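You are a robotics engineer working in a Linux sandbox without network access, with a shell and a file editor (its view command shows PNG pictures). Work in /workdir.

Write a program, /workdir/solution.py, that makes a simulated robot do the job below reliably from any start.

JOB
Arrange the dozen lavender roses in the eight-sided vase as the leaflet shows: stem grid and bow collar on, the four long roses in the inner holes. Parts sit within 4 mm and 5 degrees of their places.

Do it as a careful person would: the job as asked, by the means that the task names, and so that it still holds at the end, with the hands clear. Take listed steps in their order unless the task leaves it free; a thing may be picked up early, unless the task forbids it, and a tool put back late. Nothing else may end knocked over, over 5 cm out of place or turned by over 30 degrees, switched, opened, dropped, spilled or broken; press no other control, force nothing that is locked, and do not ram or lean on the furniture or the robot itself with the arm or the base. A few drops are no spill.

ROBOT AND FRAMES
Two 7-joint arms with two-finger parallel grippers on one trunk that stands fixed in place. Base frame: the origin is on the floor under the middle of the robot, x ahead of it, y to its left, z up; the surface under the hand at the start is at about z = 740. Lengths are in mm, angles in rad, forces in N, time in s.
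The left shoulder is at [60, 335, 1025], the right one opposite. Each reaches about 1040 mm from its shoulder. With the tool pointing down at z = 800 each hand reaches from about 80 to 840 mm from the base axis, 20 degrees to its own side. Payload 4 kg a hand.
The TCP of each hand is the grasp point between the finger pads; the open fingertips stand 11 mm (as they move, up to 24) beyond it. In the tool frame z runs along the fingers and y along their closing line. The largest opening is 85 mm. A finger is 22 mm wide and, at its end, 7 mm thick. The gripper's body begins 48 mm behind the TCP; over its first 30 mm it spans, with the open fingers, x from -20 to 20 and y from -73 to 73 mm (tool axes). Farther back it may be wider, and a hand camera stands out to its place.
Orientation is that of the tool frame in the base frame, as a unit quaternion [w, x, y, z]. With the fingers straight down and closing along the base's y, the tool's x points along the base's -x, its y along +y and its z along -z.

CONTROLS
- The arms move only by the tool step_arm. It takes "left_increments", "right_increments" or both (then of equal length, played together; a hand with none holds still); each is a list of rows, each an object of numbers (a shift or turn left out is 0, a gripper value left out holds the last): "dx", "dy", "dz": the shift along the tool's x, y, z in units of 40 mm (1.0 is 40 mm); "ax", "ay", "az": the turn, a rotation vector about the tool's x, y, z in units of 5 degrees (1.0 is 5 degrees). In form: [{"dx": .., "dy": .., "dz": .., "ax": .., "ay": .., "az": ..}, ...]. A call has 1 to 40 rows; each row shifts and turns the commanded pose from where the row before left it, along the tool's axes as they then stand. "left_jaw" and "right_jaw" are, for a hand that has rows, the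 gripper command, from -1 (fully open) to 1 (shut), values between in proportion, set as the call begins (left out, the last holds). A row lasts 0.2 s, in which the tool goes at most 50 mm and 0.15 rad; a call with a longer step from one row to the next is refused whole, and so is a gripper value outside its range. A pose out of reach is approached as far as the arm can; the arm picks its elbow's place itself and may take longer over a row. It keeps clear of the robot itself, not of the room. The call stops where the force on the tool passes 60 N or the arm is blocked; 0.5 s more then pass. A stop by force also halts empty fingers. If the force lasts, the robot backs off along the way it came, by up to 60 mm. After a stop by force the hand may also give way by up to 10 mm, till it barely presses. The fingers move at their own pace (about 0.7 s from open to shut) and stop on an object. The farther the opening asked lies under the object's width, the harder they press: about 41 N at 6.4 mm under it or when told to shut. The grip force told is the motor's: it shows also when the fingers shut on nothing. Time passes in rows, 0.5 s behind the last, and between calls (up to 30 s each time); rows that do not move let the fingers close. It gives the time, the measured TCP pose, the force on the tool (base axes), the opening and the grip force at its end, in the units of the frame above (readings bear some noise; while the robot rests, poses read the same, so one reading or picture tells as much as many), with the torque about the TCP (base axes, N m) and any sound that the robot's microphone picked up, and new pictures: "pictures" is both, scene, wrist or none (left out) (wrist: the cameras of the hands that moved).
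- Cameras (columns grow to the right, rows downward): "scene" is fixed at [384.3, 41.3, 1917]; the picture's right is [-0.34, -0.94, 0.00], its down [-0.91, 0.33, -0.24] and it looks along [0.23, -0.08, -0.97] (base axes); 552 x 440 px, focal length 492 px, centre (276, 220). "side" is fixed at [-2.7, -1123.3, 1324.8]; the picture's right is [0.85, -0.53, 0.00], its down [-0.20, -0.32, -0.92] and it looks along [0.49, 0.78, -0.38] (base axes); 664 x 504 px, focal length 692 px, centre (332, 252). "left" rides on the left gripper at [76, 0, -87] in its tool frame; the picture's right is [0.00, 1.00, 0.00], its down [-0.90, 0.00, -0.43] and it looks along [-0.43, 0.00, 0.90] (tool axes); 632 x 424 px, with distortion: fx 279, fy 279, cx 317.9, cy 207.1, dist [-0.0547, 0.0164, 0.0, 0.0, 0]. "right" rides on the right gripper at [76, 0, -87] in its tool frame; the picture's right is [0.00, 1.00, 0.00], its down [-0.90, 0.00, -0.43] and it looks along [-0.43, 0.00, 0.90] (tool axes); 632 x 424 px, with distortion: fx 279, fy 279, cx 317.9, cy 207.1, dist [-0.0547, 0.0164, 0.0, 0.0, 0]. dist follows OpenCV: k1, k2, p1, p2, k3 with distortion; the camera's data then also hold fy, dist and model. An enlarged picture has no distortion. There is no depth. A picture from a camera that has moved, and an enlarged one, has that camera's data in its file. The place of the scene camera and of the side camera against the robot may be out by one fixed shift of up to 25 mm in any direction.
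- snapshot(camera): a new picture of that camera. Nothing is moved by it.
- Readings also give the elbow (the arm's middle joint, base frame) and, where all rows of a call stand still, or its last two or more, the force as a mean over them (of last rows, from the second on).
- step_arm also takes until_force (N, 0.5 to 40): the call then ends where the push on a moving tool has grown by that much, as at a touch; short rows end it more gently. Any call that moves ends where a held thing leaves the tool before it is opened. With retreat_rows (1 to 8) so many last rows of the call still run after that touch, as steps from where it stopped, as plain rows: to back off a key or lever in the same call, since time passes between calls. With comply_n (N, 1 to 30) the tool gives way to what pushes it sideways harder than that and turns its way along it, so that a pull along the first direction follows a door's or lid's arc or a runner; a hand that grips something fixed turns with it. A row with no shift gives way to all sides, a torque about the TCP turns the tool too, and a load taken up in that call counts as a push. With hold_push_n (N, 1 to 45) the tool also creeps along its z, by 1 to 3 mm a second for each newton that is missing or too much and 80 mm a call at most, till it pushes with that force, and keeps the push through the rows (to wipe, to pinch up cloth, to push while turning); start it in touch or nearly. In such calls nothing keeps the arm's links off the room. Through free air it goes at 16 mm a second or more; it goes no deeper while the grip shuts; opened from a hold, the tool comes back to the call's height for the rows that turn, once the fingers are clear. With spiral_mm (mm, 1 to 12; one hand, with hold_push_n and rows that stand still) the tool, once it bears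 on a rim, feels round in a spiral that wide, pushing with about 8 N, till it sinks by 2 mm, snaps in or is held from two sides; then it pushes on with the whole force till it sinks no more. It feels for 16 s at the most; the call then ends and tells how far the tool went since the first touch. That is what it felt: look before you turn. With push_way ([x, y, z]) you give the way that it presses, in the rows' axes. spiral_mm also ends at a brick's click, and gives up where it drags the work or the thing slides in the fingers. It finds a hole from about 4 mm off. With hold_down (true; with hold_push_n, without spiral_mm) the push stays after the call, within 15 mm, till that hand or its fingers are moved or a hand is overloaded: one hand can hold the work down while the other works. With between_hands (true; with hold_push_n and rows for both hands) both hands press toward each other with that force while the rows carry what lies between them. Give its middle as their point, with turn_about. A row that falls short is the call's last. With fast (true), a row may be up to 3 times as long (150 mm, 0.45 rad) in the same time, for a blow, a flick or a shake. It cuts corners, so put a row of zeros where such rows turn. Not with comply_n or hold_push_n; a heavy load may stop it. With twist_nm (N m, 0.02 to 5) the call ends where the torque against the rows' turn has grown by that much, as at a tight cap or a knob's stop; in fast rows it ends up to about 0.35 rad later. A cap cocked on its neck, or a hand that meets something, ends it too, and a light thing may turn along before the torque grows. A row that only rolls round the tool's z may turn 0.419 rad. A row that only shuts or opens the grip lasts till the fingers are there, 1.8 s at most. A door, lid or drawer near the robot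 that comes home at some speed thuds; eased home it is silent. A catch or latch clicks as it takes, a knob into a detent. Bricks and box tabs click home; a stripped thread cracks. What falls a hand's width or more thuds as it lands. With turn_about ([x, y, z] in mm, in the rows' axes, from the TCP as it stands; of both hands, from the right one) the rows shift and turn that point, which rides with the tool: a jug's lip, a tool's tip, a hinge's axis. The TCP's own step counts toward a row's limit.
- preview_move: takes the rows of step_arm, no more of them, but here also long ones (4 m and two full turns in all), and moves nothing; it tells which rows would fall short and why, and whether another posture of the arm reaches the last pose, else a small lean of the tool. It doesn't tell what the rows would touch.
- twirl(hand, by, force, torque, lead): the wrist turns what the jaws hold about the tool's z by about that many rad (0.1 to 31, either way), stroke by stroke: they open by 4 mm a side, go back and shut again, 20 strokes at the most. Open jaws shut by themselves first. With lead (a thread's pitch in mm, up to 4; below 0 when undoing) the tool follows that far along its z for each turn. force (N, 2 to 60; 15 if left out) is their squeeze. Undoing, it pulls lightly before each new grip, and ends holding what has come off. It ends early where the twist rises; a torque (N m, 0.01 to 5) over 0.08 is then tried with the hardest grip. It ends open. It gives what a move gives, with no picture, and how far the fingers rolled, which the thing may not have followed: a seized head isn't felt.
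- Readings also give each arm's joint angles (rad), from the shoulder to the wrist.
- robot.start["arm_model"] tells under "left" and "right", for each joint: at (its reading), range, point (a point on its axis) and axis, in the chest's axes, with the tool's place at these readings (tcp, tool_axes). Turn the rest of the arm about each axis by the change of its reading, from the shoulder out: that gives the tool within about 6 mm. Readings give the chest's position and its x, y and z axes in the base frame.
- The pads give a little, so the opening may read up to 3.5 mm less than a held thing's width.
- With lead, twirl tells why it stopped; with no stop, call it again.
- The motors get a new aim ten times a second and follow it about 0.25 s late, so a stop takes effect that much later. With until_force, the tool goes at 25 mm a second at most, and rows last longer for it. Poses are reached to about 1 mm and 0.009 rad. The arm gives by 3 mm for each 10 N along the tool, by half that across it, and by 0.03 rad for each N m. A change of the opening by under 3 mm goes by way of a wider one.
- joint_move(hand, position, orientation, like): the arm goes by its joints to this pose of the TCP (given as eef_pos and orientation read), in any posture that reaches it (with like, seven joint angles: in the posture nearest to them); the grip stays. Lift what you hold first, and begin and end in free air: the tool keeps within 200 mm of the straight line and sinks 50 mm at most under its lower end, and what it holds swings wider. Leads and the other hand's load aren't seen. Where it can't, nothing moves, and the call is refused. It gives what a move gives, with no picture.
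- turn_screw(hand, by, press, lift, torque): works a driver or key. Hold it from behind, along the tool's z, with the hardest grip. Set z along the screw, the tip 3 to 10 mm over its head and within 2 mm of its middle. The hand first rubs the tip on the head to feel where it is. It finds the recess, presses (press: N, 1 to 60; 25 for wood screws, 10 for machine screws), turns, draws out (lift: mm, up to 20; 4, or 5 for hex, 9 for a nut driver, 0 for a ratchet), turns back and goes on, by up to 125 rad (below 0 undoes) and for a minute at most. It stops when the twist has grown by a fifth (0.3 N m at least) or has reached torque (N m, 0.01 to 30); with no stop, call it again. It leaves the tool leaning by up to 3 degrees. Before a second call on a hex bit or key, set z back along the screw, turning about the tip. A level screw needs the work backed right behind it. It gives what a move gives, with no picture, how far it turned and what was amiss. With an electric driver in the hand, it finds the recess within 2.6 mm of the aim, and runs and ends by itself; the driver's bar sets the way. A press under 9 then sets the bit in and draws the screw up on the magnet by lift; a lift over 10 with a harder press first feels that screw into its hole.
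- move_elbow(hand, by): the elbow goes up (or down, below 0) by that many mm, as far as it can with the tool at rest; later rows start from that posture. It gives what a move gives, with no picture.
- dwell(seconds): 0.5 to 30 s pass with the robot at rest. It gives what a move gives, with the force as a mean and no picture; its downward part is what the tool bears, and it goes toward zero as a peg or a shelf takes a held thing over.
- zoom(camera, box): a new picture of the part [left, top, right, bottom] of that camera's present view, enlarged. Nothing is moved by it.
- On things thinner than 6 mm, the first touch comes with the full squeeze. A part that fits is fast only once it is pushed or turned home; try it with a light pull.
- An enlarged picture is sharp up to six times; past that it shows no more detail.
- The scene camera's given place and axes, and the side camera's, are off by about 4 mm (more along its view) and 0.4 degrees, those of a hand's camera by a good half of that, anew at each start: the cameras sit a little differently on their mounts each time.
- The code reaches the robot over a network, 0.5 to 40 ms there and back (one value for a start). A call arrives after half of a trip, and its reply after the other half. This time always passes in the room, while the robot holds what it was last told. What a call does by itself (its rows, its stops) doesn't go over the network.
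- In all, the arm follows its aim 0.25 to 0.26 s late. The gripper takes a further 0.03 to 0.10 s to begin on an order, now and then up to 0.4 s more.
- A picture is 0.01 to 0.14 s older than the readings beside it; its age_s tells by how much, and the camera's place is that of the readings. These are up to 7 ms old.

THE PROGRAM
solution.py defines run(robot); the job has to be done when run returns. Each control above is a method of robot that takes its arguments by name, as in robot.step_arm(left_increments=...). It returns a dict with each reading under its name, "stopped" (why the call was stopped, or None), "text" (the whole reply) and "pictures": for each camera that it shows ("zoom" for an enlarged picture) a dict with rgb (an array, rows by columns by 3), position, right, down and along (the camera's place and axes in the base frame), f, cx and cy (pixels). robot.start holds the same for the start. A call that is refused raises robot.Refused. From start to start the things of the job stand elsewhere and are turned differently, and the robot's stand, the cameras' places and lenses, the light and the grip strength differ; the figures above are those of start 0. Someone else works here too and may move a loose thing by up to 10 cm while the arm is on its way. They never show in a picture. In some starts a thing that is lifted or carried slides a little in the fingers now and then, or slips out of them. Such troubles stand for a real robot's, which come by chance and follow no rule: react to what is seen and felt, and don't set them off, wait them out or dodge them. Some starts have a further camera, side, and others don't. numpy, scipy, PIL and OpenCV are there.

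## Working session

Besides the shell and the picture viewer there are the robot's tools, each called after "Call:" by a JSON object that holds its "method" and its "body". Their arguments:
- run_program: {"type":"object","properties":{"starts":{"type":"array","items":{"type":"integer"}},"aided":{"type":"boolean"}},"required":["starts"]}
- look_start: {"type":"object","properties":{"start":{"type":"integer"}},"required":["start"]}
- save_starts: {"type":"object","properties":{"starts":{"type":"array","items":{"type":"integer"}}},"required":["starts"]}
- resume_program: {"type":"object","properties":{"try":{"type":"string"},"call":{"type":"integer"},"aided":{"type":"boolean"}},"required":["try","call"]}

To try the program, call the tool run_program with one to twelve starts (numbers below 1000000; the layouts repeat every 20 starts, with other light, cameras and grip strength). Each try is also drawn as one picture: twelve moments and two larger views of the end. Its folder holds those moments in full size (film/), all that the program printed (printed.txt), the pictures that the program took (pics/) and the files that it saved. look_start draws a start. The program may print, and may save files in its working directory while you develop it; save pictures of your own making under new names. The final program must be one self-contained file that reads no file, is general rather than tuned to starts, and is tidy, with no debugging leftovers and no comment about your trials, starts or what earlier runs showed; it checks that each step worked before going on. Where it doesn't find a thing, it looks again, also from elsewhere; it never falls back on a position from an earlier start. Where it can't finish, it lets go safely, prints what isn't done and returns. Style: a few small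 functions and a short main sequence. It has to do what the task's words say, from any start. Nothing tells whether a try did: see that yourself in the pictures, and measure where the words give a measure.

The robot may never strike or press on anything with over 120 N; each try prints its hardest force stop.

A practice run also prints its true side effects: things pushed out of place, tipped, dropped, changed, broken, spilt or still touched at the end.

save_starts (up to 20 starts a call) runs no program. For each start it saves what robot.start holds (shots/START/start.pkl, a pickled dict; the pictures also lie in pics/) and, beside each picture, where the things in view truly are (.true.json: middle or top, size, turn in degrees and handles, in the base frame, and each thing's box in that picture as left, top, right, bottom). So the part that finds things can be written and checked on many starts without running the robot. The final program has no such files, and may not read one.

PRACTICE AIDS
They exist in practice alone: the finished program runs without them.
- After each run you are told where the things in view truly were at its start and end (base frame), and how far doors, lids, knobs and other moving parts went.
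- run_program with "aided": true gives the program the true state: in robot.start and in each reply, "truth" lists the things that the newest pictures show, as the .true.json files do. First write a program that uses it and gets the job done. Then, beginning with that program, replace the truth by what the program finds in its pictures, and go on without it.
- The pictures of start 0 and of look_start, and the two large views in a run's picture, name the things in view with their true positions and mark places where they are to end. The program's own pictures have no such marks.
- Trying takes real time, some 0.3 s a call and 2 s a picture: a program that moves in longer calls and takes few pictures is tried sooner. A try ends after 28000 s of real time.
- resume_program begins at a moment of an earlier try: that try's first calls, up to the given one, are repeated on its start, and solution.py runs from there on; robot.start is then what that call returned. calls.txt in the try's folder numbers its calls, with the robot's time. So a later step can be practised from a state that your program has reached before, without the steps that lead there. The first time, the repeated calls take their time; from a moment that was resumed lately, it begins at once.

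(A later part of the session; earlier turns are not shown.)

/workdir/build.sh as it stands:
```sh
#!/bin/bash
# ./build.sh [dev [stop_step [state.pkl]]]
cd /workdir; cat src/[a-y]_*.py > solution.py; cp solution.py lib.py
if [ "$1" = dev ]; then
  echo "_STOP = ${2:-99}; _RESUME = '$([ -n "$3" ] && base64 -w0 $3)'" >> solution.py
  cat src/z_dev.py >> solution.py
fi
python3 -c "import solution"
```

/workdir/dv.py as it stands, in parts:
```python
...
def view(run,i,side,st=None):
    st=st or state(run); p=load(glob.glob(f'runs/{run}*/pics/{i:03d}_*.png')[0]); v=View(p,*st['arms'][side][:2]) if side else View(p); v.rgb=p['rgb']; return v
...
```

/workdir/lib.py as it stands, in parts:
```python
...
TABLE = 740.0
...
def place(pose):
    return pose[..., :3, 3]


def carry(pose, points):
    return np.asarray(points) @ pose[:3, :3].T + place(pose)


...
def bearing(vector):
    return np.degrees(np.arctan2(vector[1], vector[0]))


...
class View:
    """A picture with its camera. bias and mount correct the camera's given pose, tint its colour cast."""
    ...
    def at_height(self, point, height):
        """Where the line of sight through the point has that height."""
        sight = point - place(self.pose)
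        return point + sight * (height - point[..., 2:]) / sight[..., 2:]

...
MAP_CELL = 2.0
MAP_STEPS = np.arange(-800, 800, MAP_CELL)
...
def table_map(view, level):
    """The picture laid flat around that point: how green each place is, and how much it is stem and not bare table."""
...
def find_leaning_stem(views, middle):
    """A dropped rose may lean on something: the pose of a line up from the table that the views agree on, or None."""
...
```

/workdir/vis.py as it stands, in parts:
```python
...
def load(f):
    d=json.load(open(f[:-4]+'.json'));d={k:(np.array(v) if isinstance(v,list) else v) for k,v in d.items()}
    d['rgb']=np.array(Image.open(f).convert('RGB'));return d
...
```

```bash
cd /workdir && sed -n 270,540p src/e_job.py
```

```text
        if arm.holding():
            set_down(arm, COLLAR, landing(arm.source[1] @ arm.held), 4, 26)
            locate_vase(arm, play=3)
            continue
        collar = seek_part(arm, COLLAR, [seat])
        if not close_to(collar, seat, 7, 181):
            pick_part(arm, COLLAR, collar, landing(collar), RIM_GRASPS, 14.5)
        elif close_to(above(collar, place(seat)[2] - place(collar)[2]), seat, slack, 3):
            return
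        else:
            adjust_collar(arm, collar, seat)
    raise Setback("the bow collar sits askew")


# ---------------------------------------------------------------- planting roses

ASIDE, HOVER = 160.0, 35.0      # a stem's end comes to its hole from this far out, this high over it
SAG = 0.5                       # a rose leans this much farther out once it is let go
LEAST_REACH = DEPTH + 50        # a stem must reach this far out of the fingers


def stem_grasp(rose, along, roll):
    """A grasp from above, that far from the cut end, with the fingertips just clear of the table."""
    point = carry(rose.pose, along * X)
    depth = np.clip(point[2] - TABLE - 2.5 - 0.3 * abs(roll), 4, 13)
    return frame(point, rose.pose[:3, 0], -Z) @ turn(X, roll) @ shift((depth - FINGERTIP) * Z)


def grasp_options(arm, roses, length):
    """The ways to take a rose of this length: (cost, rose, distance from its cut end, roll of the hand)."""
    best = 385 if length == LONG else 305
    for rose in roses:
        if rose.length != length or rose.gap(place(arm.cell.top)) < 35:     # no rose can lie through the vase
            continue
        aside = (carry(rose.pose, best * X) - place(arm.cell.top))[1] * arm.side
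        askew = abs(rose.pose[1, 0])                        # such a one would lie on top of the others
        for along in np.r_[best, length - LEAFY - 18:120:-35]:
            gap = min([other.gap(carry(rose.pose, along * X)) for other in roses if other is not rose] + [24])
            cost = abs(aside) / 100 + 9 * (aside < 0) - 5 * askew + (24 - gap) / 2 + abs(along - best) / 40
            for roll in (0, 12, -12, 24, -24):
                yield cost + abs(roll) / 10 + 9 * (along < LEAST_REACH), rose, along, roll


def rose_sightings(arm, length):
    """The roses found in ever more pictures of the table; after most setbacks, first a leaning one."""
    cell, spots = arm.cell, [(0, 280), (250, 280), (80, 480), (-230, 80), (280, 50)]
    if cell.setbacks % 4:
        park(arm.other)
        leaning = find_leaning_stem([*overviews(arm, spots)] or [arm.look()], cell.middle)
        if leaning is not None:
            yield [Rose(length, leaning)]
    aim_camera(arm, cell.middle + [80, 320 * arm.side, 0], 90 * arm.side, 20, 470)
    for view in chain([arm.look()], overviews(arm, spots)):
        yield find_roses(view, cell.middle)
        park(arm.other)


def seek_rose(arm, length):
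    """Search the table for a rose of this length and go over it. Gives the rose and how to take it."""
    for roses in rose_sightings(arm, length):
        options = list(grasp_options(arm, roses, length))
        choices = [(cost, [behind(stem_grasp(*how), back) for back in (120, 60, 0)]) for cost, *how in options]
        if choices:
            stand_watch(arm.other)
            chosen = arm.travel(choices)
            return next(option[1:] for option, choice in zip(options, choices) if choice[1] is chosen)
    raise Setback("a rose is not to be found")


def pick_rose(arm, length):
    """Lift a rose of this length by its stem."""
    rose, along, roll = seek_rose(arm, length)
    over = arm.aim
    arm.jaws(19)
    blocked = arm.glide(behind(over, -70), 25, touch=5)
    stem = trace_stem(arm.look(), rose.pose @ shift((along - 120) * X), 150, 4)
    if blocked or stem is None:
        arm.glide(over)
        raise Setback("the rose has been moved")
    rose = Rose(length, stem @ shift(carry(inverse(stem), place(rose.pose))[0] * X))
    grasp = stem_grasp(rose, along, roll)
    arm.glide(behind(grasp, 30))
    held = inverse(take(arm, grasp, over, 19, 6.3)) @ rose.pose
    arm.hold(frame(place(held) * [1, 0, 1], held[:3, 0] * [1, 0, 1], -Z), rose_balls(length))
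    if along < LEAST_REACH:
        put_back(arm, 100 * arm.side * Y)
        raise Setback("the rose lay too near the vase")
    seen = see_held_rose(arm)
    if seen is not None and not close_to(seen, arm.held, np.inf, 7):
        put_back(arm)
        raise Setback("the rose has tipped in the fingers")


def see_held_rose(arm):
    """How the rose sits in the fingers, as the other hand's camera sees it, or None."""
    check_hold(arm, "rose")
    plane = arm.pose @ arm.held @ turn(X, 90)
    stem = trace_stem(arm.other.look(carry(plane, 110 * X), 180), plane, norm(place(arm.held)), 35)
    return None if stem is None else inverse(arm.pose) @ stem @ turn(X, -90)


def measure_rose(arm, length):
    expected, seen = arm.held, see_held_rose(arm)
    if seen is None or abs(norm(place(seen)) - norm(place(expected))) > 30:
        put_back(arm)
        raise Setback("the rose sat badly in the fingers")
    arm.hold(seen, rose_balls(length))
    if not close_to(seen, expected, 60, 7):
        raise Setback("the rose has turned in the fingers")


def feed_stem(arm, entry, seat):
    """Feed the hovering stem into its hole and on down; tells whether it reached the floor, else it hovers again.

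    entry and seat are the stem's poses at the mouth: as that was seen, and with the grid drawn to its place.
    """
    if not stem_shows(arm.other.look(carry(entry, 40 * X), 80), entry, HOVER + 10):
        return False
    way_in, touched = [entry @ shift(height * X) for height in (20, 6, -20)], False
    with suppress(Setback):
        touched = arm.feed([*way_in, seat @ shift(-(DEPTH + 25) * X)], 4.5)
    if touched and place(inverse(seat) @ arm.pose @ arm.held)[0] < 20 - DEPTH or not arm.holding():
        return True
    arm.glide(entry @ shift(HOVER * X) @ inverse(arm.held), 50)
    return False


def insert_rose(arm, hole):
    """Bring the held rose over its hole, stand it in the vase and let go."""
    cell, (length, mouth) = arm.cell, HOLES[hole]

    def stem(top, height, out):
        return top @ mouth @ turn(Y, -SAG) @ frame(height * Z, Z, out @ (top @ mouth)[:3, :3])

    choices = []
    for heading in arm.side * np.arange(55, 130, 3.5):
        out = carry(turn(Z, heading), X)
        poses = [stem(cell.top, height, out) @ inverse(arm.held) for height in np.linspace(HOVER, -DEPTH, 5)]
        cost = abs(wrap(heading - bearing((cell.top @ mouth)[:, 0]))) / 40
        choices.append((cost, [shift(ASIDE * out) @ poses[0]] + poses))
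    outside, hover = arm.travel(choices)[:2]
    out = unit(place(outside) - place(hover))
    seen = check_vase(arm.other)
    measure_rose(arm, length)
    arm.glide(stem(seen, HOVER, out) @ inverse(arm.held))
    if not feed_stem(arm, stem(seen, 0, out), stem(seen if cell.setbacks else cell.top, 0, out)):
        arm.glide(shift(ASIDE * out + 15 * Z) @ arm.aim)
        raise Setback("the stem did not go down its hole")
    arm.release(18)
    cell.planted.add(hole)
    with suppress(Setback):         # down here the arm may be at the end of its range
        arm.glide(shift(45 * out + 10 * Z) @ arm.aim)
    arm.glide(outside)


def plant_rose(cell, hole):
    arm = cell.lead_arm(side_of(cell, hole))
    if arm.holding() or hole in cell.planted:
        stand_watch(arm.other)
    else:
        pick_rose(arm, HOLES[hole][0])
    if hole not in cell.planted:
        insert_rose(arm, hole)
    if not stem_shows(arm.other.look(place(cell.top) + 30 * Z, 80), cell.stem_in(hole), DEPTH + 20):
        check_vase(arm.other)
        cell.planted.remove(hole)
        raise Setback("the rose does not stand in its hole")


def side_of(cell, hole):
    return 1 if wrap(bearing((cell.top @ HOLES[hole][1])[:3, 0]) + 5) > 0 else -1


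def planting_order(cell):
    """Long roses first; on each side first the holes that the hand must reach past their neighbours."""
    def rank(hole):
        length, mouth = HOLES[hole]
        ahead, aside = (cell.top @ mouth)[:2, 0]
        return -length, side_of(cell, hole) * (-1 if length == LONG else 1), abs(aside) - 0.2 * ahead
    return sorted(range(len(HOLES)), key=rank)


def askew_blooms(cell, slack):
    """See from two sides which long roses lean from their places: the bloom's offset for each such hole."""
    stand_watch(cell.arms[-1])
    check_vase(cell.arms[-1])
    blooms = [carry(cell.stem_in(hole), (LONG - BLOOM_RADIUS) * X) for hole in range(4)]
    views = []
    for arm in cell.arms.values():
        aim_camera(arm, np.mean(blooms, 0), -55 * arm.side, 50, 290, roll=-90)
        views.append(arm.look(np.mean(blooms, 0), 100))
    offsets = [bloom_offset(views, bloom) for bloom in blooms]
    return {hole: offset for hole, offset in enumerate(offsets) if norm(offset) > slack}


def straighten_rose(cell, hole, offset):
    """Take a long rose whose bloom is that far off under its leaves, lift it a little and set it down straight."""
    arm, stem = cell.arms[side_of(cell, hole)], cell.stem_in(hole)
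    up, mouth = stem[:3, 0], shift(carry(stem, DEPTH * X))
    choices = []
    for heading, pitch in product(arm.side * np.arange(55, 140, 7), (14, 19)):
        level = frame(carry(stem, (LONG - LEAFY - 20) * X), up, carry(turn(Z, heading), -X))
        askew, straight = (mouth @ turn(np.cross(up, share * offset) / (LONG - DEPTH)) @ inverse(mouth)
                           @ behind(level @ turn(Y, -pitch), 14) for share in (1, -0.35))
        choices.append((abs(wrap(heading - bearing(up))) / 40, [behind(askew, 120), askew, straight]))
    outside, askew, straight = arm.travel(choices)
    arm.jaws(22)
    with suppress(Setback):
        if not arm.glide(askew, 25, touch=4):
            arm.jaws(0)
            for pose, lift in ((askew, 5), (straight, 5), (straight, -8)):
                arm.glide(shift(lift * up) @ pose, 15, touch=4.5)
            arm.glide(above(arm.aim, -1.2))
    arm.jaws(22)
    arm.glide(outside)


def dress_roses(cell):
    """The long roses have play in their holes and are jostled by the short ones: set them straight."""
    for slack in np.linspace(5.5, 7.5, 8):
        askew = askew_blooms(cell, slack)
        if not askew:
            return
        for hole, offset in askew.items():
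            with suppress(Setback):
                straighten_rose(cell, hole, offset)
    if askew_blooms(cell, slack):
        print("Not done: a long rose will not stand quite straight.")


# ---------------------------------------------------------------- the job

def persist(step, cell, *details):
    """Try a step till it works out."""
    name = step.__name__.replace("_", " ")
    for cell.setbacks in range(12):
        try:
            return step(cell, *details)
        except (Setback, cell.robot.Refused) as setback:
            print(f"{name}: {setback}")
    raise Setback(name)


def withdraw(cell):
    """Lay down what is still held, and take the hands clear."""
    for arm in sorted(cell.arms.values(), key=Arm.holding):
        if arm.holding():
            put_back(arm)
        park(arm)


def run(robot):
    cell = Cell(robot)
    try:
        persist(calibrate, cell)
        persist(fit_grid, cell)
        persist(fit_collar, cell)
        for hole in planting_order(cell):
            persist(plant_rose, cell, hole)
        persist(dress_roses, cell)
    except Setback as step:
        print(f"Not done: '{step}' and what follows it; {len(cell.planted)} of {len(HOLES)} roses are in the vase.")
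    with suppress(Setback):
        persist(withdraw, cell)
```

```bash
cd /workdir && cat t42.py; cat drop_hook.txt; cat log.sh brief.sh; cat src/z_dev.py
```

```text
import glob,sys,lib,time
from lib import *
from vis import load
np.set_printoptions(precision=1,suppress=True,linewidth=200)
def T(run,h,mid,sets):
    d=f'runs/{run}/pics/'; tint=View(load(sorted(glob.glob(d+f'*_{h}.png'))[0])).tint
    for s in sets:
        t=time.time(); print(s,end=' '); find_leaning_stem([View(load(d+f'{n}_{h}.png'),tint=tint) for n in s],np.r_[mid,740.])
    print(time.time()-t)
if __name__=='__main__':
  T('036_start537','right',(500,-10),[(493,499,502,504),(499,502,504),(493,499,502,504,507,511),(529,534,536,538),(529,534,536,538,542,547),(553,557,559,561)])
  T('035_start334','right',(450,40),[(456,463,465,467),(456,463,465,467,470,474),(476,478,481,483)])

_fl = Arm.follow; _ir = insert_rose; _R = np.random.default_rng()
def insert_rose(arm, hole):
    _G['drop'] = hole not in _G.setdefault('tried', set()) and _R.random() < (_PL if hole < 4 else _PS); _G['tried'].add(hole)
    try: return _ir(arm, hole)
    finally: _G['drop'] = False
def _follow(self, way, pose, hop):
    if not _G.get('drop'): return _fl(self, way, pose, hop)
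    _G['drop'] = False
    s = np.r_[0, np.cumsum(np.abs(np.diff(way, axis=0)).max(1))]; f = _R.uniform(.1, 1); t = f * s[-1]
    q = np.array([np.interp(t, s, c) for c in np.array(way).T])
    _fl(self, np.r_[np.array(way)[s < t], [q]], self.chain(q[None])[0][0], hop)
    print(_t(), '!!!!! DROP at', round(f, 2), _fmt(self.pose), 'elev', round(np.degrees(np.arcsin(self.pose[2, 0]))))
    self.jaws(14); self.jaws(0); self.cell.robot.dwell(seconds=2)
    o = self.cell.robot.snapshot(camera='scene'); self.cell.state['truth'] = o.get('truth'); _truth()
    raise Setback('dropped')
Arm.follow = _follow
_wrap('find_leaning_stem', False)
#!/bin/bash
grep -h -v -e '^$' -e '^\.\.\.' -e '^  *\(File\|~\)' -e 'vase 350' /workdir/runs/$1/printed.txt | cut -c1-${2:-200}
#!/bin/bash
# brief.sh NNN : setbacks, stops and sounds of each start of a run
for d in /workdir/runs/$1*; do echo "## $(basename $d)"; awk '/^=====/{s=$4} /!!!!!|JAM|WIDTH|STOP|heard|REFUSED|GAVE|Error|askew|ot done/{print "["s"] "$0} /^mounts/{print "   "$(NF-3),$(NF-2),$(NF-1),$NF}' $d/printed.txt | cut -c1-150 | uniq -c; tail -1 $d/calls.txt; done


# ======================= DEV HOOKS
import time as _time, functools as _ft
np.set_printoptions(precision=1, suppress=True, linewidth=200)
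_G = {}
def _fmt(v):
    if isinstance(v, np.ndarray) and v.shape == (4, 4):
        return f"<{place(v)} {np.round(Rotation.from_matrix(v[:3, :3]).as_euler('ZYX', degrees=True), 1)}>"
    if isinstance(v, Rose): return f"Rose{v.length:.0f}{_fmt(v.pose)}"
    if isinstance(v, (Arm, Part)): return v.name
    if isinstance(v, tuple): return '(' + ' '.join(map(_fmt, v)) + ')'
    if isinstance(v, (float, np.floating)): return f"{v:.2f}"
    if isinstance(v, (list, View, Cell, range)) or callable(v): return ''
    return str(v)
def _t(): return f"{_G['cell'].state['time']:.0f}/{_G['spy'].n}" if 'cell' in _G else ''
def _truth():
    new = []
    for t in _G['cell'].state.get('truth') or []:
        k = (t['name'][:5], *t['centre'], t['yaw'], t['tilt'])
        if not any(o[0] == k[0] and max(abs(a - b) for a, b in zip(o[1:4], k[1:4])) < 2.5 for o in _G.setdefault('seen', [])):
            _G['seen'].append(k); new.append(k)
    if new and _G['spy'].n > 3: print('      TRUE', ' '.join('%s(%d,%d,%d y%d t%d)' % k for k in new))
def _wrap(name, args=True):
    f = globals().get(name)
    if f is None: return
    def g(*a, **k):
        if _G.get('quiet'): return f(*a, **k)
        try:
            _G['quiet'] = name in ('see_part',); r = f(*a, **k); _G['quiet'] = False
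        except Setback as e:
            _G['quiet'] = False
            print(_t(), name, 'SETBACK', e); _truth(); raise
        print(_t(), name, ' '.join(_fmt(x) for x in a if args or not isinstance(x, (np.ndarray, Rose, tuple))), '->', _fmt(r), flush=True)
        if 'cell' in _G: _truth()
        return r
    globals()[name] = g
for _n in 'match_part see_part fit_mount fit_part take seek_rose insert_rose stem_shows put_back adjust_collar see_held_rose bloom_offset straighten_rose'.split(): _wrap(_n, False)
_mh = measure_held_part
def measure_held_part(arm, part):
    global fit_part
    fp, S = fit_part, []
    def g(*a): r = fp(*a); S.append(r[1]); return r
    fit_part = g; _G['quiet'] = True
    try: _mh(arm, part)
    finally: fit_part = fp; _G['quiet'] = False; print(_t(), 'held part', _fmt(arm.held), 'shares', _fmt(tuple(sorted(S[:-1])[-3:] + S[-1:])))
_mr = measure_rose
def measure_rose(arm, length):
    try: _mr(arm, length)
    finally: print(_t(), 'held', _fmt(arm.held))
_init = Cell.__init__
import pickle as _pk, base64 as _b64
def _ci(self, robot):
    if _RESUME:
        d = _pk.loads(_b64.b64decode(_RESUME))
        st = dict(d['start']); st.update(robot.start); st['pictures'] = {h: robot.snapshot(camera=h)['pictures'][h] for h in d['cams']}
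        robot.start = st; robot.n += d['n']; _G['skip'] = _G['done'] = d['done']
    _init(self, robot); _G['cell'] = self
    if _RESUME:
        self.top, self.middle, self.planted, self.crown = d['top'], d['middle'], d['planted'], VASE if d['done'] < 2 else MOUTHS
        for k, a in self.arms.items(): a.bias, a.mount, a.aim = d['arms'][k]
    _truth()
_persist = persist
def persist(step, c, *a, **k):
    if _G.get('skip'): _G['skip'] -= 1; return
    if _G.get('done', 0) >= _STOP: raise SystemExit
    st = c.robot.start
    _pk.dump(dict(start={k: st[k] for k in ('arm_model', 'chest axes', 'chest position')}, cams=list(st['pictures']), n=c.robot.n, done=_G.setdefault('done', 0), top=c.top, middle=c.middle, planted=c.planted,
                  arms={k: (a.bias, a.mount, a.aim) for k, a in c.arms.items()}), open(f"state{_G['done']:02d}_{c.robot.n}.pkl", 'wb'))
    print('=====', _t(), 'step', _G['done'], step.__name__, _fmt(a), _fmt(c.top))
    def g(c, *a):
        try: return step(c, *a)
        except Setback as e: print(_t(), '!!!!! SETBACK', e); raise
    g.__name__ = step.__name__
    r = _persist(g, c, *a, **k); _G['done'] += 1
    return r
Cell.__init__ = _ci
_glide = Arm.glide
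def _gl(self, pose, speed=100, touch=None):
    r = _glide(self, pose, speed, touch)
    if touch: print('   ', _t(), 'glide touch', r, place(self.pose), 'left', place(self.pose) - place(pose), 'F', self.reading('wrist_force'), 'w', self.reading('gripper_width'))
    if r and norm(place(self.pose) - place(pose)) > 45:
        print('    JAM', _t()); c = self.cell; self.look(); self.other.look(place(c.top), 70)
        for cam in ('scene', 'side'):
            if cam in c.robot.start['pictures']:
                u = View(c.robot.start['pictures'][cam]).pixels(place(self.pose) + 100 * Z); w = 110
                try: c.robot.zoom(camera=cam, box=np.clip([u - w, u + w], 0, [552, 440]).astype(int).ravel().tolist())
                except c.robot.Refused: pass
    return r
Arm.glide = _gl
class _Spy:
    def __init__(s, r): s.r, s.start, s.Refused, s.n = r, r.start, r.Refused, 0
    def __getattr__(s, n):
        def f(**k):
            try: o = getattr(s.r, n)(**k)
            except s.Refused as e: print('   REFUSED', n, e); raise
            s.n += 1
            for l in o['text'].split('\n'):
                if l.startswith('heard'): print('   ', o['time'], s.n, n, l)
            for h in ('left', 'right'):
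                w, was = o.get(h + '_gripper_width'), _G.get('w' + h, 85)
                if w is not None and abs(w - was) > 1.8:
                    _G['w' + h] = w
                    if h + '_jaw' not in k: print('    WIDTH', o['time'], s.n, n, h, was, '->', w, o[h + '_eef_pos'])
            if o['stopped'] and 'as was asked' not in o['stopped']: print('    STOP', o['time'], s.n, n, o['stopped'])
            return o
        return f
_run = run
def run(robot):
    _G['spy'] = _Spy(robot); t0 = _time.time()
    try: _run(_G['spy'])
    except SystemExit: pass
    except Setback as e: print('GAVE UP', e)
    finally:
        c = _G['cell']
        print('mounts', [(a.name, a.bias, _fmt(a.mount)) for a in c.arms.values()], 'real', round(_time.time() - t0), 'cpu', round(_time.process_time()))
        if 'side' in _G['spy'].start['pictures']: robot.snapshot(camera='side')
        print('END', ' '.join('%s(%d,%d,%d y%d t%d)' % (t['name'][:5], *t['centre'], t['yaw'], t['tilt']) for t in robot.snapshot(camera='scene').get('truth') or []))
        print('\n' * 2600)
```

```bash
cd /workdir && for d in runs/039_*; do echo "## $d"; grep -h -e 'find_leaning' $d/printed.txt | cut -c1-110; done; ls runs/039_start18/pics | tail -30; tail -30 runs/039_start18/calls.txt | cut -c1-120
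```

```text
## runs/039_start12
544/295 find_leaning_stem  -> None
735/399 find_leaning_stem  -> None
901/485 find_leaning_stem  -> None
1164/623 find_leaning_stem  -> None
1299/697 find_leaning_stem  -> None
1387/737 find_leaning_stem  -> <[418.1 303.7 743.4] [-141.6  -14.6    0. ]>
1454/769 find_leaning_stem  -> <[387.1 282.7 743.4] [-140.7  -15.7    0. ]>
1569/823 find_leaning_stem  -> None
1653/863 find_leaning_stem  -> <[398.2 291.8 743.4] [-141.3  -17.3    0. ]>
1718/895 find_leaning_stem  -> <[382.1 278.4 743.4] [-142.1  -14.7    0. ]>
1822/946 find_leaning_stem  -> None
1896/983 find_leaning_stem  -> <[412.9 302.5 743.4] [-141.1  -16.8    0. ]>
1956/1013 find_leaning_stem  -> None
## runs/039_start18
524/274 find_leaning_stem  -> None
712/380 find_leaning_stem  -> None
847/450 find_leaning_stem  -> <[ 369.1 -395.8  743.4] [ 83.8 -30.8  -0. ]>
918/481 find_leaning_stem  -> <[ 370.6 -397.5  743.4] [ 84.8 -30.5   0. ]>
1070/560 find_leaning_stem  -> <[224.5 272.7 743.4] [ -7.6 -14.8   0. ]>
1111/578 find_leaning_stem  -> None
1172/609 find_leaning_stem  -> <[603.6 286.6 743.4] [-167.9  -15.6    0. ]>
1238/639 find_leaning_stem  -> <[277.2 275.9 743.4] [-14. -22.   0.]>
1288/660 find_leaning_stem  -> None
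1355/695 find_leaning_stem  -> <[310.3 277.7 743.4] [ -9.9 -16.5  -0. ]>
1414/724 find_leaning_stem  -> None
1481/757 find_leaning_stem  -> None
1538/786 find_leaning_stem  -> <[612.7 285.4 743.4] [-165.7  -19.8    0. ]>
## runs/039_start2
582/314 find_leaning_stem  -> None
775/420 find_leaning_stem  -> None
1028/555 find_leaning_stem  -> <[461.8 153.4 743.4] [ 45.  -63.2  -0. ]>
1066/572 find_leaning_stem  -> <[459.3 154.9 743.4] [ 45.  -63.5   0. ]>
1106/589 find_leaning_stem  -> <[454.9 176.6 743.4] [-61.7 -15.2  -0. ]>
1332/713 find_leaning_stem  -> <[443.2 252.6 743.4] [-51.6 -14.6   0. ]>
1397/744 find_leaning_stem  -> None
## runs/039_start21
405/214 find_leaning_stem  -> None
661/351 find_leaning_stem  -> <[325.4 -96.8 743.4] [ -8.4 -52.8   0. ]>
744/387 find_leaning_stem  -> <[ 319.1 -100.6  743.4] [ -6.7 -52.1  -0. ]>
826/422 find_leaning_stem  -> <[ 325.1 -100.4  743.4] [ -5.7 -50.1  -0. ]>
1002/507 find_leaning_stem  -> None
1237/623 find_leaning_stem  -> None
1321/663 find_leaning_stem  -> None
## runs/039_start23
351/176 find_leaning_stem  -> <[ 297.6 -149.2  743.4] [  9.8 -16.9  -0. ]>
402/203 find_leaning_stem  -> <[ 282.4 -148.3  743.4] [ 13.2 -21.8   0. ]>
469/237 find_leaning_stem  -> <[384.9 264.8 743.4] [ 20.6 -30.3  -0. ]>
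621/322 find_leaning_stem  -> <[ 273.8 -147.7  743.4] [ 13.2 -21.8   0. ]>
666/340 find_leaning_stem  -> None
857/426 find_leaning_stem  -> <[ 965.  -283.3  743.4] [169.  -43.7   0. ]>
902/444 find_leaning_stem  -> <[ 505.1 -286.7  743.4] [  6.1 -26.4   0. ]>
963/473 find_leaning_stem  -> None
1204/606 find_leaning_stem  -> None
1326/674 find_leaning_stem  -> None
1462/744 find_leaning_stem  -> None
1544/783 find_leaning_stem  -> None
1853/951 find_leaning_stem  -> None
## runs/039_start4
568/298 find_leaning_stem  -> None
817/433 find_leaning_stem  -> None
1072/568 find_leaning_stem  -> None
## runs/039_start537
539/290 find_leaning_stem  -> None
1425/635 find_leaning_stem  -> <[ 356.1 -247.2  743.4] [-59.5 -14.8   0. ]>
1499/667 find_leaning_stem  -> None
1575/699 find_leaning_stem  -> <[367.8 320.2 743.4] [-41.6 -39.7   0. ]>
1653/733 find_leaning_stem  -> <[ 303.2 -337.5  743.4] [-20.9 -48.   -0. ]>
1728/764 find_leaning_stem  -> <[431.3 232.6 743.4] [-95.7 -56.2   0. ]>
1780/784 find_leaning_stem  -> None
1876/826 find_leaning_stem  -> <[ 247.4 -277.1  743.4] [-40.1 -15.7   0. ]>
1948/858 find_leaning_stem  -> <[ 307.9 -337.6  743.4] [-21.8 -49.6   0. ]>
2010/885 find_leaning_stem  -> None
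## runs/039_start9
634/346 find_leaning_stem  -> None
765/416 find_leaning_stem  -> None
932/494 find_leaning_stem  -> None
1130/598 find_leaning_stem  -> <[536.2 154.4 743.4] [ 54.5 -66.7   0. ]>
1332/700 find_leaning_stem  -> None
1417/743 find_leaning_stem  -> None
793_right.json
793_right.png
803_right.json
803_right.png
806_right.json
806_right.png
809_right.json
809_right.png
812_right.json
812_right.png
816_right.json
816_right.png
818_right.json
818_right.png
826_right.json
826_right.png
833_right.json
833_right.png
836_right.json
836_right.png
839_right.json
839_right.png
841_right.json
841_right.png
846_right.json
846_right.png
856_side.json
856_side.png
857_scene.json
857_scene.png
768 1502.0 s step_arm
769 1503.8 s joint_move
770 1506.5 s joint_move
771 1509.2 s joint_move
772 1512.4 s joint_move
773 1513.7 s step_arm
774 1513.7 s snapshot
775 1516.7 s joint_move
776 1519.4 s joint_move
777 1519.4 s snapshot
778 1522.2 s joint_move
779 1524.7 s joint_move
780 1524.7 s snapshot
781 1528.6 s joint_move
782 1528.6 s snapshot
783 1531.8 s joint_move
784 1534.6 s joint_move
785 1537.9 s joint_move
786 1537.9 s snapshot
787 1543.1 s joint_move
788 1545.9 s joint_move
789 1548.7 s joint_move
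790 1551.8 s joint_move
791 1554.9 s joint_move
792 1558.0 s joint_move
793 1561.1 s joint_move
794 1564.3 s joint_move
795 1567.1 s joint_move
796 1567.1 s snapshot
797 1567.1 s snapshot
```

```bash
cd /workdir && ./build.sh && cat > t43.py <<'EOF'
import glob,re,sys,pickle,os
from lib import *
from vis import load
from multiprocessing import Pool
np.set_printoptions(precision=2,suppress=True,linewidth=200)
def cases():
    for d in sorted(glob.glob('runs/039_*')):
        txt=open(d+'/printed.txt').read()
        mid=np.array(re.search(r'step 0 calibrate \(\) <\[([^\]]*)\]',txt).group(1).split(),float); mid[2]=740
        pics=sorted((int(os.path.basename(p).split('_')[0]),p) for p in glob.glob(d+'/pics/*.png'))
        for m in re.finditer(r'(\d+)/(\d+) find_leaning_stem',txt):
            n=int(m.group(2)); prev=[p for k,p in pics if k<=n][-5:]
            h=prev[-1].split('_')[-1]
            prev=[p for p in prev if p.endswith(h) and load(p)['along'][2]<-0.985]
            yield d,n,mid,prev,[p for k,p in pics if p.endswith(h)][0]
    d='runs/036_start537'
    for s in [(499,502,504,507,511),(534,536,538,542,547)]:
        yield d,s[-1],np.r_[500,-10,740.],[f'{d}/pics/{n}_right.png' for n in s],sorted(glob.glob(d+'/pics/*_right.png'))[0]
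def one(c):
    d,n,middle,prev,first=c
    tint=View(load(first)).tint
    views=[View(load(p),tint=tint) for p in prev]
    layers=[table_map(view, middle)[1] for view in views]
    def votes(points):
        spots = [(view.at_height(points, TABLE) - middle - MAP_STEPS[0])[..., 1::-1] / MAP_CELL for view in views]
        return np.array([cv2.remap(layer, np.float32(spot), None, cv2.INTER_LINEAR) for layer, spot in zip(layers, spots)])
    p=find_leaning_stem(views,middle)
    if p is None: return f'{d[5:]} {n} {len(views)} None'
    v=votes(carry(p,np.arange(10,320,10)[:,None]*X)[None])[:,0]
    s=v.sum(0)
    return f'{d[5:]} {n} {first[-9:-4]} {len(views)} {place(p).round()} {bearing(p[:3,0]):.0f} el {np.degrees(np.arcsin(p[2,0])):.0f} mean {s.mean():.2f} p25 {np.percentile(s,25):.2f} per view {v.mean(1)}'
if __name__=='__main__':
    with Pool(4) as P:
        for r in P.map(one,list(cases())):
            if not r.endswith('None'): print(r)
EOF
nproc; time python3 t43.py
```

```text
2multiprocessing.pool.RemoteTraceback: 
"""
Traceback (most recent call last):
  File "/workdir/t43.py", line 27, in one
    p=find_leaning_stem(views,middle)
  File "/workdir/lib.py", line 621, in find_leaning_stem
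    low, high = np.random.default_rng(0).choice(np.r_[cloud, [middle]], (2, 30000))
                                                ~~~~~^^^^^^^^^^^^^^^^^
ValueError: all the input arrays must have same number of dimensions, but the array at index 0 has 4 dimension(s) and the array at index 1 has 2 dimension(s)
"""

The above exception was the direct cause of the following exception:

Traceback (most recent call last):
  File "/workdir/t43.py", line 34, in <module>
    for r in P.map(one,list(cases())):
             ~~~~~^^^^^^^^^^^^^^^^^^^
ValueError: all the input arrays must have same number of dimensions, but the array at index 0 has 4 dimension(s) and the array at index 1 has 2 dimension(s)

real	0m29.081s
user	0m48.623s
sys	0m1.927s
```

```bash
cd /workdir && sed -i 's/            yield d,n,mid,prev,/            if prev: yield d,n,mid,prev,/' t43.py && time python3 t43.py
```

```text
039_start12 946 _left 5 [350. 256. 743.] -142 el 15 mean 2.80 p25 1.99 per view [0.82 0.   0.87 0.99 0.12]
039_start18 695 right 5 [237. 279. 743.] -11 el 17 mean 2.62 p25 2.38 per view [0.35 0.   0.   1.21 1.06]
039_start18 757 right 4 [316. 281. 743.] -13 el 20 mean 2.40 p25 2.47 per view [0.   0.   1.17 1.24]
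039_start21 387 right 2 [225.  25. 743.] -3 el 15 mean 2.42 p25 2.41 per view [1.22 1.2 ]
039_start21 422 right 4 [ 323. -100.  743.] 17 el 40 mean 2.60 p25 1.76 per view [1.19 0.91 0.48 0.01]
039_start23 203 _left 2 [988. 458. 743.] -175 el 28 mean 2.42 p25 2.38 per view [1.18 1.24]
039_start23 237 _left 4 [377. 265. 743.] 18 el 27 mean 2.57 p25 1.94 per view [0.99 0.17 1.11 0.31]
039_start23 473 right 3 [ 975. -283.  743.] 168 el 45 mean 2.53 p25 2.48 per view [1.3  1.24 0.  ]
039_start537 699 right 5 [288. 228. 743.] -22 el 32 mean 2.35 p25 2.27 per view [0.   0.   0.   1.19 1.17]
039_start537 733 right 4 [291. 228. 743.] -30 el 39 mean 2.35 p25 2.28 per view [0.   0.   1.21 1.13]
039_start537 885 right 4 [ 310. -338.  743.] -21 el 49 mean 2.35 p25 2.00 per view [1.09 0.   0.99 0.27]
036_start537 511 right 5 [ 311. -385.  743.] 59 el 33 mean 3.90 p25 3.89 per view [1.29 0.06 1.26 1.29 0.  ]
036_start537 547 right 5 [ 237. -191.  743.] 25 el 39 mean 2.71 p25 2.47 per view [1.04 0.44 0.18 1.05 0.  ]
real	0m44.251s
user	1m17.855s
sys	0m2.975s
```

```bash
cd /workdir && cat picof.py; cat vis.py | head -30; cat runs/039_start18/pics/846_right.json | head -c 600
```

```text
import numpy as np, cv2, json
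from scipy.spatial.transform import Rotation as Rot
from scipy.optimize import least_squares
from PIL import Image
def load(f):
    d=json.load(open(f[:-4]+'.json'));d={k:(np.array(v) if isinstance(v,list) else v) for k,v in d.items()}
    d['rgb']=np.array(Image.open(f).convert('RGB'));return d
class View:
    def __init__(s,pic,mount=np.zeros(6)):
        s.rgb=pic['rgb'];s.img=np.log(cv2.GaussianBlur(s.rgb.astype(np.float32),(0,0),0.8)+12)
        s.R0=Rot.from_matrix(np.array([pic['right'],pic['down'],pic['along']]).T).as_matrix();s.c0=np.array(pic['position'],float)
        s.f=np.array([pic['f'],pic.get('fy',pic['f'])]);s.pp=np.array([pic['cx'],pic['cy']])-0.5;s.k=pic.get('dist',[0,0])[:2]
        s.mount(mount)
    def mount(s,m):
        s.c=s.c0+s.R0@m[:3];s.R=s.R0@Rot.from_rotvec(m[3:]).as_matrix();return s
    def px(s,P):
        v=(np.asarray(P)-s.c)@s.R;u=v[...,:2]/np.maximum(v[...,2:],1);r=np.minimum((u**2).sum(-1,keepdims=True),4)
        return u*(1+s.k[0]*r+s.k[1]*r*r)*s.f+s.pp
    def at(s,uv,img=None):
        uv=uv.astype(np.float32)
        return cv2.remap(s.img if img is None else img,uv[...,0],uv[...,1],cv2.INTER_LINEAR,borderMode=cv2.BORDER_REPLICATE)
    def edges(s,P,T,reach):
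        u=s.px(P);t=s.px(P+T)-u;n=t[:,::-1]*[1,-1];n/=np.linalg.norm(n,axis=1)[:,None]
        o=np.arange(-reach,reach+.01,.25);L=u[:,None]+o[:,None]*n[:,None]
        g=np.linalg.norm(s.at(L+n[:,None])-s.at(L-n[:,None]),axis=2)
        k=(g*(1-.5*(o/reach)**2)).argmax(1);st=g[np.arange(len(g)),k]
        return u+o[k,None]*n,n,(st>0.08)&(k>0)&(k<len(o)-1)
def circle(r,n,c=(0,0,0)):
    a=np.arange(n)*2*np.pi/n
    return np.c_[r*np.cos(a),r*np.sin(a),0*a]+c,np.c_[-np.sin(a),np.cos(a),0*a]
{"position": [727.2, -10.1, 1220.1], "right": [0.6445, -0.7645, 0.0033], "down": [-0.7645, -0.6446, -0.0004], "along": [0.0025, -0.0022, -1.0], "f": 279.0, "cx": 317.9, "cy": 207.1, "fy": 279.0, "dist": [-0.0547, 0.0164, 0.0, 0.0, 0], "model": "radial", "age_s": 0.019}
```

```bash
cd /workdir && ls runs/039_start18/pics/*.png | head -8; ls runs/039_start18/pics/*.png | wc -l; grep -c -e snapshot -e zoom runs/039_start18/calls.txt; grep -e snapshot -e zoom runs/039_start18/calls.txt | head -5; grep -n REFUSED runs/039_start18/printed.txt | wc -l
```

```text
runs/039_start18/pics/000_left.png
runs/039_start18/pics/000_right.png
runs/039_start18/pics/000_scene.png
runs/039_start18/pics/000_side.png
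runs/039_start18/pics/005_right.png
runs/039_start18/pics/006_scene.png
runs/039_start18/pics/010_zoom.png
runs/039_start18/pics/014_zoom.png
189
185
4 12.3 s snapshot
5 13.2 s snapshot
8 22.0 s zoom
11 26.2 s zoom
13 30.5 s zoom
0
```

```bash
cd /workdir && python3 - <<'EOF'
s=open('t43.py').read()
s=s.replace("        for m in re.finditer","        cs=[int(l.split()[0]) for l in open(d+'/calls.txt') if 'snapshot' in l or 'zoom' in l]\n        pics=[(k,p) for k,(_,p) in zip([0]*(len(pics)-len(cs))+cs,pics)]\n        for m in re.finditer")
open('t43.py','w').write(s)
EOF
time python3 t43.py
```

```text
039_start12 737 _left 5 [413. 301. 743.] -141 el 16 mean 2.43 p25 1.65 per view [ 1.15  0.23 -0.21  1.26  0.  ]
039_start12 983 _left 5 [422. 308. 743.] -141 el 17 mean 2.32 p25 1.57 per view [ 1.24  0.22 -0.27  1.12  0.  ]
039_start18 450 right 5 [ 367. -402.  743.] 84 el 30 mean 4.35 p25 3.84 per view [1.3  0.82 1.27 0.97 0.  ]
039_start18 481 right 5 [ 368. -408.  743.] 84 el 30 mean 3.96 p25 3.77 per view [1.26 0.28 1.14 1.27 0.  ]
039_start18 639 right 5 [237. 279. 743.] -11 el 17 mean 2.62 p25 2.38 per view [0.35 0.   0.   1.21 1.06]
039_start18 695 right 5 [311. 281. 743.] -10 el 16 mean 2.39 p25 2.41 per view [0.   0.   0.   1.16 1.24]
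039_start18 786 right 5 [247. 278. 743.] -30 el 40 mean 2.34 p25 2.25 per view [0.   0.   0.   1.18 1.16]
039_start2 555 _left 5 [461. 158. 743.] 43 el 63 mean 2.98 p25 2.27 per view [ 0.86  1.22  0.52 -0.26  0.65]
039_start2 572 _left 5 [467. 153. 743.] 51 el 65 mean 2.61 p25 2.26 per view [ 1.06  0.88  0.97 -0.25 -0.05]
039_start21 351 right 5 [331. -94. 743.] -8 el 53 mean 2.91 p25 2.19 per view [ 0.87  1.26  1.   -0.22  0.  ]
039_start21 387 right 5 [330. -96. 743.] -8 el 53 mean 3.15 p25 2.54 per view [ 1.04  1.25  1.21 -0.34  0.  ]
039_start21 422 right 5 [ 320. -101.  743.] -5 el 49 mean 2.36 p25 1.92 per view [ 0.82  1.08  0.78 -0.31  0.  ]
039_start23 176 _left 5 [ 623. -160.  743.] 166 el 18 mean 2.47 p25 2.37 per view [0.   0.18 0.   1.3  0.99]
039_start23 203 _left 5 [ 270. -149.  743.] 10 el 18 mean 2.63 p25 2.59 per view [0.1  0.   0.   1.25 1.29]
039_start23 426 right 5 [ 956. -283.  743.] 169 el 44 mean 2.58 p25 2.52 per view [1.3  1.21 0.   0.   0.07]
039_start537 290 right 5 [ 658. -179.  743.] -174 el 17 mean 2.40 p25 2.08 per view [ 0.9   0.79 -0.46  1.01  0.16]
039_start537 635 right 5 [288. 228. 743.] -22 el 32 mean 2.35 p25 2.27 per view [0.   0.   0.   1.19 1.17]
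039_start537 667 right 5 [279. 228. 743.] -22 el 32 mean 2.31 p25 2.22 per view [0.   0.   0.   1.2  1.11]
039_start537 733 right 5 [ 313. -341.  743.] -21 el 50 mean 2.40 p25 2.18 per view [1.05 0.   1.08 0.27 0.  ]
039_start537 784 right 5 [ 313. -340.  743.] -41 el 15 mean 2.43 p25 1.45 per view [0.87 0.1  0.64 0.82 0.  ]
039_start537 826 right 5 [ 315. -344.  743.] -20 el 50 mean 2.37 p25 2.04 per view [1.08 0.   1.05 0.24 0.  ]
039_start537 858 right 5 [317. 167. 743.] -19 el 35 mean 2.34 p25 2.17 per view [0.05 0.   0.   1.11 1.19]
039_start9 598 _left 5 [541. 153. 743.] 63 el 68 mean 2.75 p25 1.86 per view [0.96 1.12 0.18 0.02 0.48]
036_start537 511 right 5 [ 311. -385.  743.] 59 el 33 mean 3.90 p25 3.89 per view [1.29 0.06 1.26 1.29 0.  ]
036_start537 547 right 5 [ 237. -191.  743.] 25 el 39 mean 2.71 p25 2.47 per view [1.04 0.44 0.18 1.05 0.  ]
real	2m6.994s
user	3m56.171s
sys	0m8.511s
```

```bash
cd /workdir && ./log.sh 039_start21 170 | awk '/^[0-9]+\/[0-9]+/{split($1,a,"/"); n=a[2]} n>=318 && n<=450' | grep -v -e 'glide touch False' -e see_part | head -50; echo; ./log.sh 039_start537 190 | awk '/step 8/{p=1} p' | grep -v -e 'glide touch False' | head -70
```

```text
601/318 seek_rose right 499.00 -> (Rose499<[219.2 -38.7 743.5] [-0.3 -2.5  0. ]> 305.00 0)
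613/326 take right 19 6.30 -> <[523.7 -38.9 767.4] [  0.2  -2.5 180. ]>
      TRUE short(468,-39,875 y1 t87)
613/327 see_held_rose right -> <[-301.2    0.     6.6] [  0.   -0.5 180. ]>
618/329 !!!!! DROP at 0.28 <[518.1 -32.8 956.9] [  17.    -6.4 -153.4]> elev 6
    619.4 330 step_arm heard: thud
      TRUE short(474,34,754 y-85 t87) short(438,24,759 y-39 t89)
620/333 insert_rose SETBACK dropped
620/333 !!!!! SETBACK dropped
plant rose: dropped
LEAN 5 2899 2.9463909 [325.4 -96.8 743.4] [59.8 -8.9 79.7]
661/351 find_leaning_stem  -> <[325.4 -96.8 743.4] [ -8.4 -52.8   0. ]>
682/358 seek_rose right 499.00 -> (Rose499<[325.4 -96.8 743.4] [ -8.4 -52.8   0. ]> 305.00 0)
693/366 take SETBACK the grasp missed
693/366 !!!!! SETBACK the grasp missed
plant rose: the grasp missed
LEAN 5 4251 2.7592885 [ 319.1 -100.6  743.4] [61.  -7.2 78.9]
744/387 find_leaning_stem  -> <[ 319.1 -100.6  743.4] [ -6.7 -52.1  -0. ]>
773/396 seek_rose right 499.00 -> (Rose499<[ 319.1 -100.6  743.4] [ -6.7 -52.1  -0. ]> 316.00 0)
785/404 take SETBACK the grasp missed
785/404 !!!!! SETBACK the grasp missed
plant rose: the grasp missed
LEAN 5 1931 2.7721272 [ 325.1 -100.4  743.4] [63.9 -6.4 76.7]
826/422 find_leaning_stem  -> <[ 325.1 -100.4  743.4] [ -5.7 -50.1  -0. ]>
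856/430 seek_rose right 499.00 -> (Rose499<[ 325.1 -100.4  743.4] [ -5.7 -50.1  -0. ]> 281.00 0)
867/438 take SETBACK the grasp missed
867/438 !!!!! SETBACK the grasp missed
plant rose: the grasp missed
888/446 seek_rose right 499.00 -> (Rose499<[219.2 -98.9 743.5] [ 0.1 -2.5  0. ]> 281.00 12)

===== 611/327 step 8 plant_rose (10) <[500.2 -10.2 945.2] [22.7  0.   0. ]>
626/334 seek_rose right 499.00 -> (Rose499<[ 270.1 -190.3  743.5] [ 0.1 -2.5  0. ]> 305.00 0)
638/342 take right 19 6.30 -> <[ 574.5 -187.5  767.4] [  0.2  -2.5 180. ]>
      TRUE short(516,-191,874 y0 t88)
638/343 see_held_rose right -> <[-425.2   -0.    11.9] [  0.   0. 180.]>
   REFUSED joint_move it found no way there; nothing moved
    WIDTH 649.8 348 step_arm right 5.9 -> 3.6 [597.8, -244.5, 1280.4]
650/349 see_part  grid on the vase -> (<[501.2  -9.8 945.3] [22.9  0.   0. ]> 0.80)
      TRUE short(596,-263,1201 y-174 t4)
650/350 see_held_rose right -> <[-313.2    0.   -48.4] [  0.  -6. 180.]>
650/350 held <[-313.2    0.   -48.4] [  0.  -6. 180.]>
653/352 stem_shows  45.00 -> True
      TRUE short(561,-71,1215 y-174 t8)
    664/356 glide touch True [ 547.3  -41.8 1087.7] left [ 4.6 -1.5 37.4] F [-0.4 -0.3 -0.1] w 3.6
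    WIDTH 669.3 359 step_arm right 17.9 -> 20.2 [596.1, -242.8, 1281.6]
669/359 insert_rose right 10 -> None
      TRUE stem (501,-13,951 y-68 t10) bow c(495,-17,945 y-69 t10) long (519,-13,1106 y-110 t9) long (471,-34,1102 y-92 t12) long (530,-59,1100 y118 t14) long (489,-76,1097 y66 t15) short(57
669/360 stem_shows  207.00 -> False
669/361 see_part  grid on the vase -> (<[492.2 -26.6 938.8] [17.8  0.   0. ]> 0.24)
685/367 see_part  grid on the vase -> (<[520.3 -57.9 943.4] [13.5  0.   0. ]> 0.32)
      TRUE short(436,-364,1051 y9 t65)
685/368 match_part  grid on the vase 450 -> (0.17 <[544.6 -19.8 946. ] [6. 0. 0.]>)
685/369 match_part  grid on the vase 450 -> (0.31 <[490.6   2.2 946. ] [21.  0.  0.]>)
688/371 see_part  grid on the vase -> (<[521.8 -58.5 942.5] [11.4  0.   0. ]> 0.32)
710/375 match_part  grid on the vase 450 -> (0.19 <[494.6 -17.8 946. ] [27.  0.  0.]>)
714/377 match_part  grid on the vase 450 -> (0.13 <[620.6 228.2 946. ] [27.  0.  0.]>)
733/382 match_part  grid on the vase 450 -> (0.16 <[ 726.6 -153.8  946. ] [63.  0.  0.]>)
      TRUE short(435,-365,1048 y9 t63)
733/382 !!!!! SETBACK the grid on the vase is not to be found
plant rose: the grid on the vase is not to be found
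744/386 stem_shows  207.00 -> False
744/387 see_part  grid on the vase -> (<[537.2 -16.1 933.4] [65.8  0.   0. ]> 0.18)
749/390 see_part  grid on the vase -> (<[546.1 -22.3 944. ] [5.4 0.  0. ]> 0.31)
749/391 match_part  grid on the vase 450 -> (0.16 <[544.6 -21.8 946. ] [6. 0. 0.]>)
749/392 match_part  grid on the vase 450 -> (0.34 <[490.6   2.2 946. ] [21.  0.  0.]>)
752/394 see_part  grid on the vase -> (<[527.5 -64.3 938.5] [13.3  0.   0. ]> 0.32)
784/405 match_part  grid on the vase 450 -> (0.34 <[504.6  -9.8 946. ] [21.  0.  0.]>)
      TRUE short(434,-367,1045 y9 t61)
817/407 match_part  grid on the vase 450 -> (0.16 <[528.6  -3.8 946. ] [48.  0.  0.]>)
      TRUE short(434,-368,1042 y10 t60)
817/407 !!!!! SETBACK the grid on the vase is not to be found
plant rose: the grid on the vase is not to be found
829/412 stem_shows  207.00 -> False
829/413 see_part  grid on the vase -> (<[522.1 -14.7 950.7] [67.3  0.   0. ]> 0.18)
833/415 see_part  grid on the vase -> (<[548.8 -25.5 941.4] [5. 0. 0.]> 0.30)
833/416 match_part  grid on the vase 450 -> (0.18 <[544.6 -21.8 946. ] [6. 0. 0.]>)
833/417 match_part  grid on the vase 450 -> (0.34 <[490.6   2.2 946. ] [21.  0.  0.]>)
836/419 see_part  grid on the vase -> (<[520.8 -57.2 944. ] [11.9  0.   0. ]> 0.38)
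879/431 match_part  grid on the vase 450 -> (0.32 <[502.6  -9.8 946. ] [21.  0.  0.]>)
      TRUE short(433,-371,1039 y10 t58)
898/438 see_part  grid on the vase -> (<[500.6 -17.4 958.5] [15.2  0.   0. ]> 0.29)
910/442 match_part  grid on the vase 450 -> (0.14 <[720.6 108.2 946. ] [3. 0. 0.]>)
916/445 match_part  grid on the vase 450 -> (0.12 <[806.6 174.2 946. ] [81.  0.  0.]>)
    STOP 946.8 450 joint_move stopped (left hand): the force on the tool passed its limit at 67 N (the readings are from after the stop); the commanded pose is now the measured one
947/450 !!!!! SETBACK the grid on the vase is not to be found
plant rose: the grid on the vase is not to be found
958/455 stem_shows  207.00 -> False
      TRUE short(432,-377,1031 y9 t53)
958/456 see_part  grid on the vase -> (<[528.9 -14.8 940.9] [18.9  0.   0. ]> 0.20)
963/459 see_part  grid on the vase -> (<[549.7 -38.8 943.4] [41.3  0.   0. ]> 0.35)
963/460 match_part  grid on the vase 450 -> (0.15 <[548.6 -33.8 946. ] [84.  0.  0.]>)
963/461 match_part  grid on the vase 450 -> (0.30 <[492.6   2.2 946. ] [18.  0.  0.]>)
966/463 see_part  grid on the vase -> (<[528.8 -66.6 937.7] [12.2  0.   0. ]> 0.36)
993/473 match_part  grid on the vase 450 -> (0.29 <[504.6  -9.8 946. ] [21.  0.  0.]>)
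1010/481 see_part  grid on the vase -> (<[502.7 -17.5 959.8] [13.6  0.   0. ]> 0.35)
      TRUE short(445,-20,1002 y48 t14)
1020/485 match_part  grid on the vase 450 -> (0.14 <[782.6 -65.8 946. ] [69.  0.  0.]>)
1024/487 match_part  grid on the vase 450 -> (0.19 <[498.6 -29.8 946. ] [18.  0.  0.]>)
1044/494 match_part  grid on the vase 450 -> (0.17 <[516.6 -35.8 946. ] [21.  0.  0.]>)
      TRUE long (535,-61,1098 y122 t15) long (490,-79,1095 y82 t16) short(431,-379,1028 y10 t51)
```

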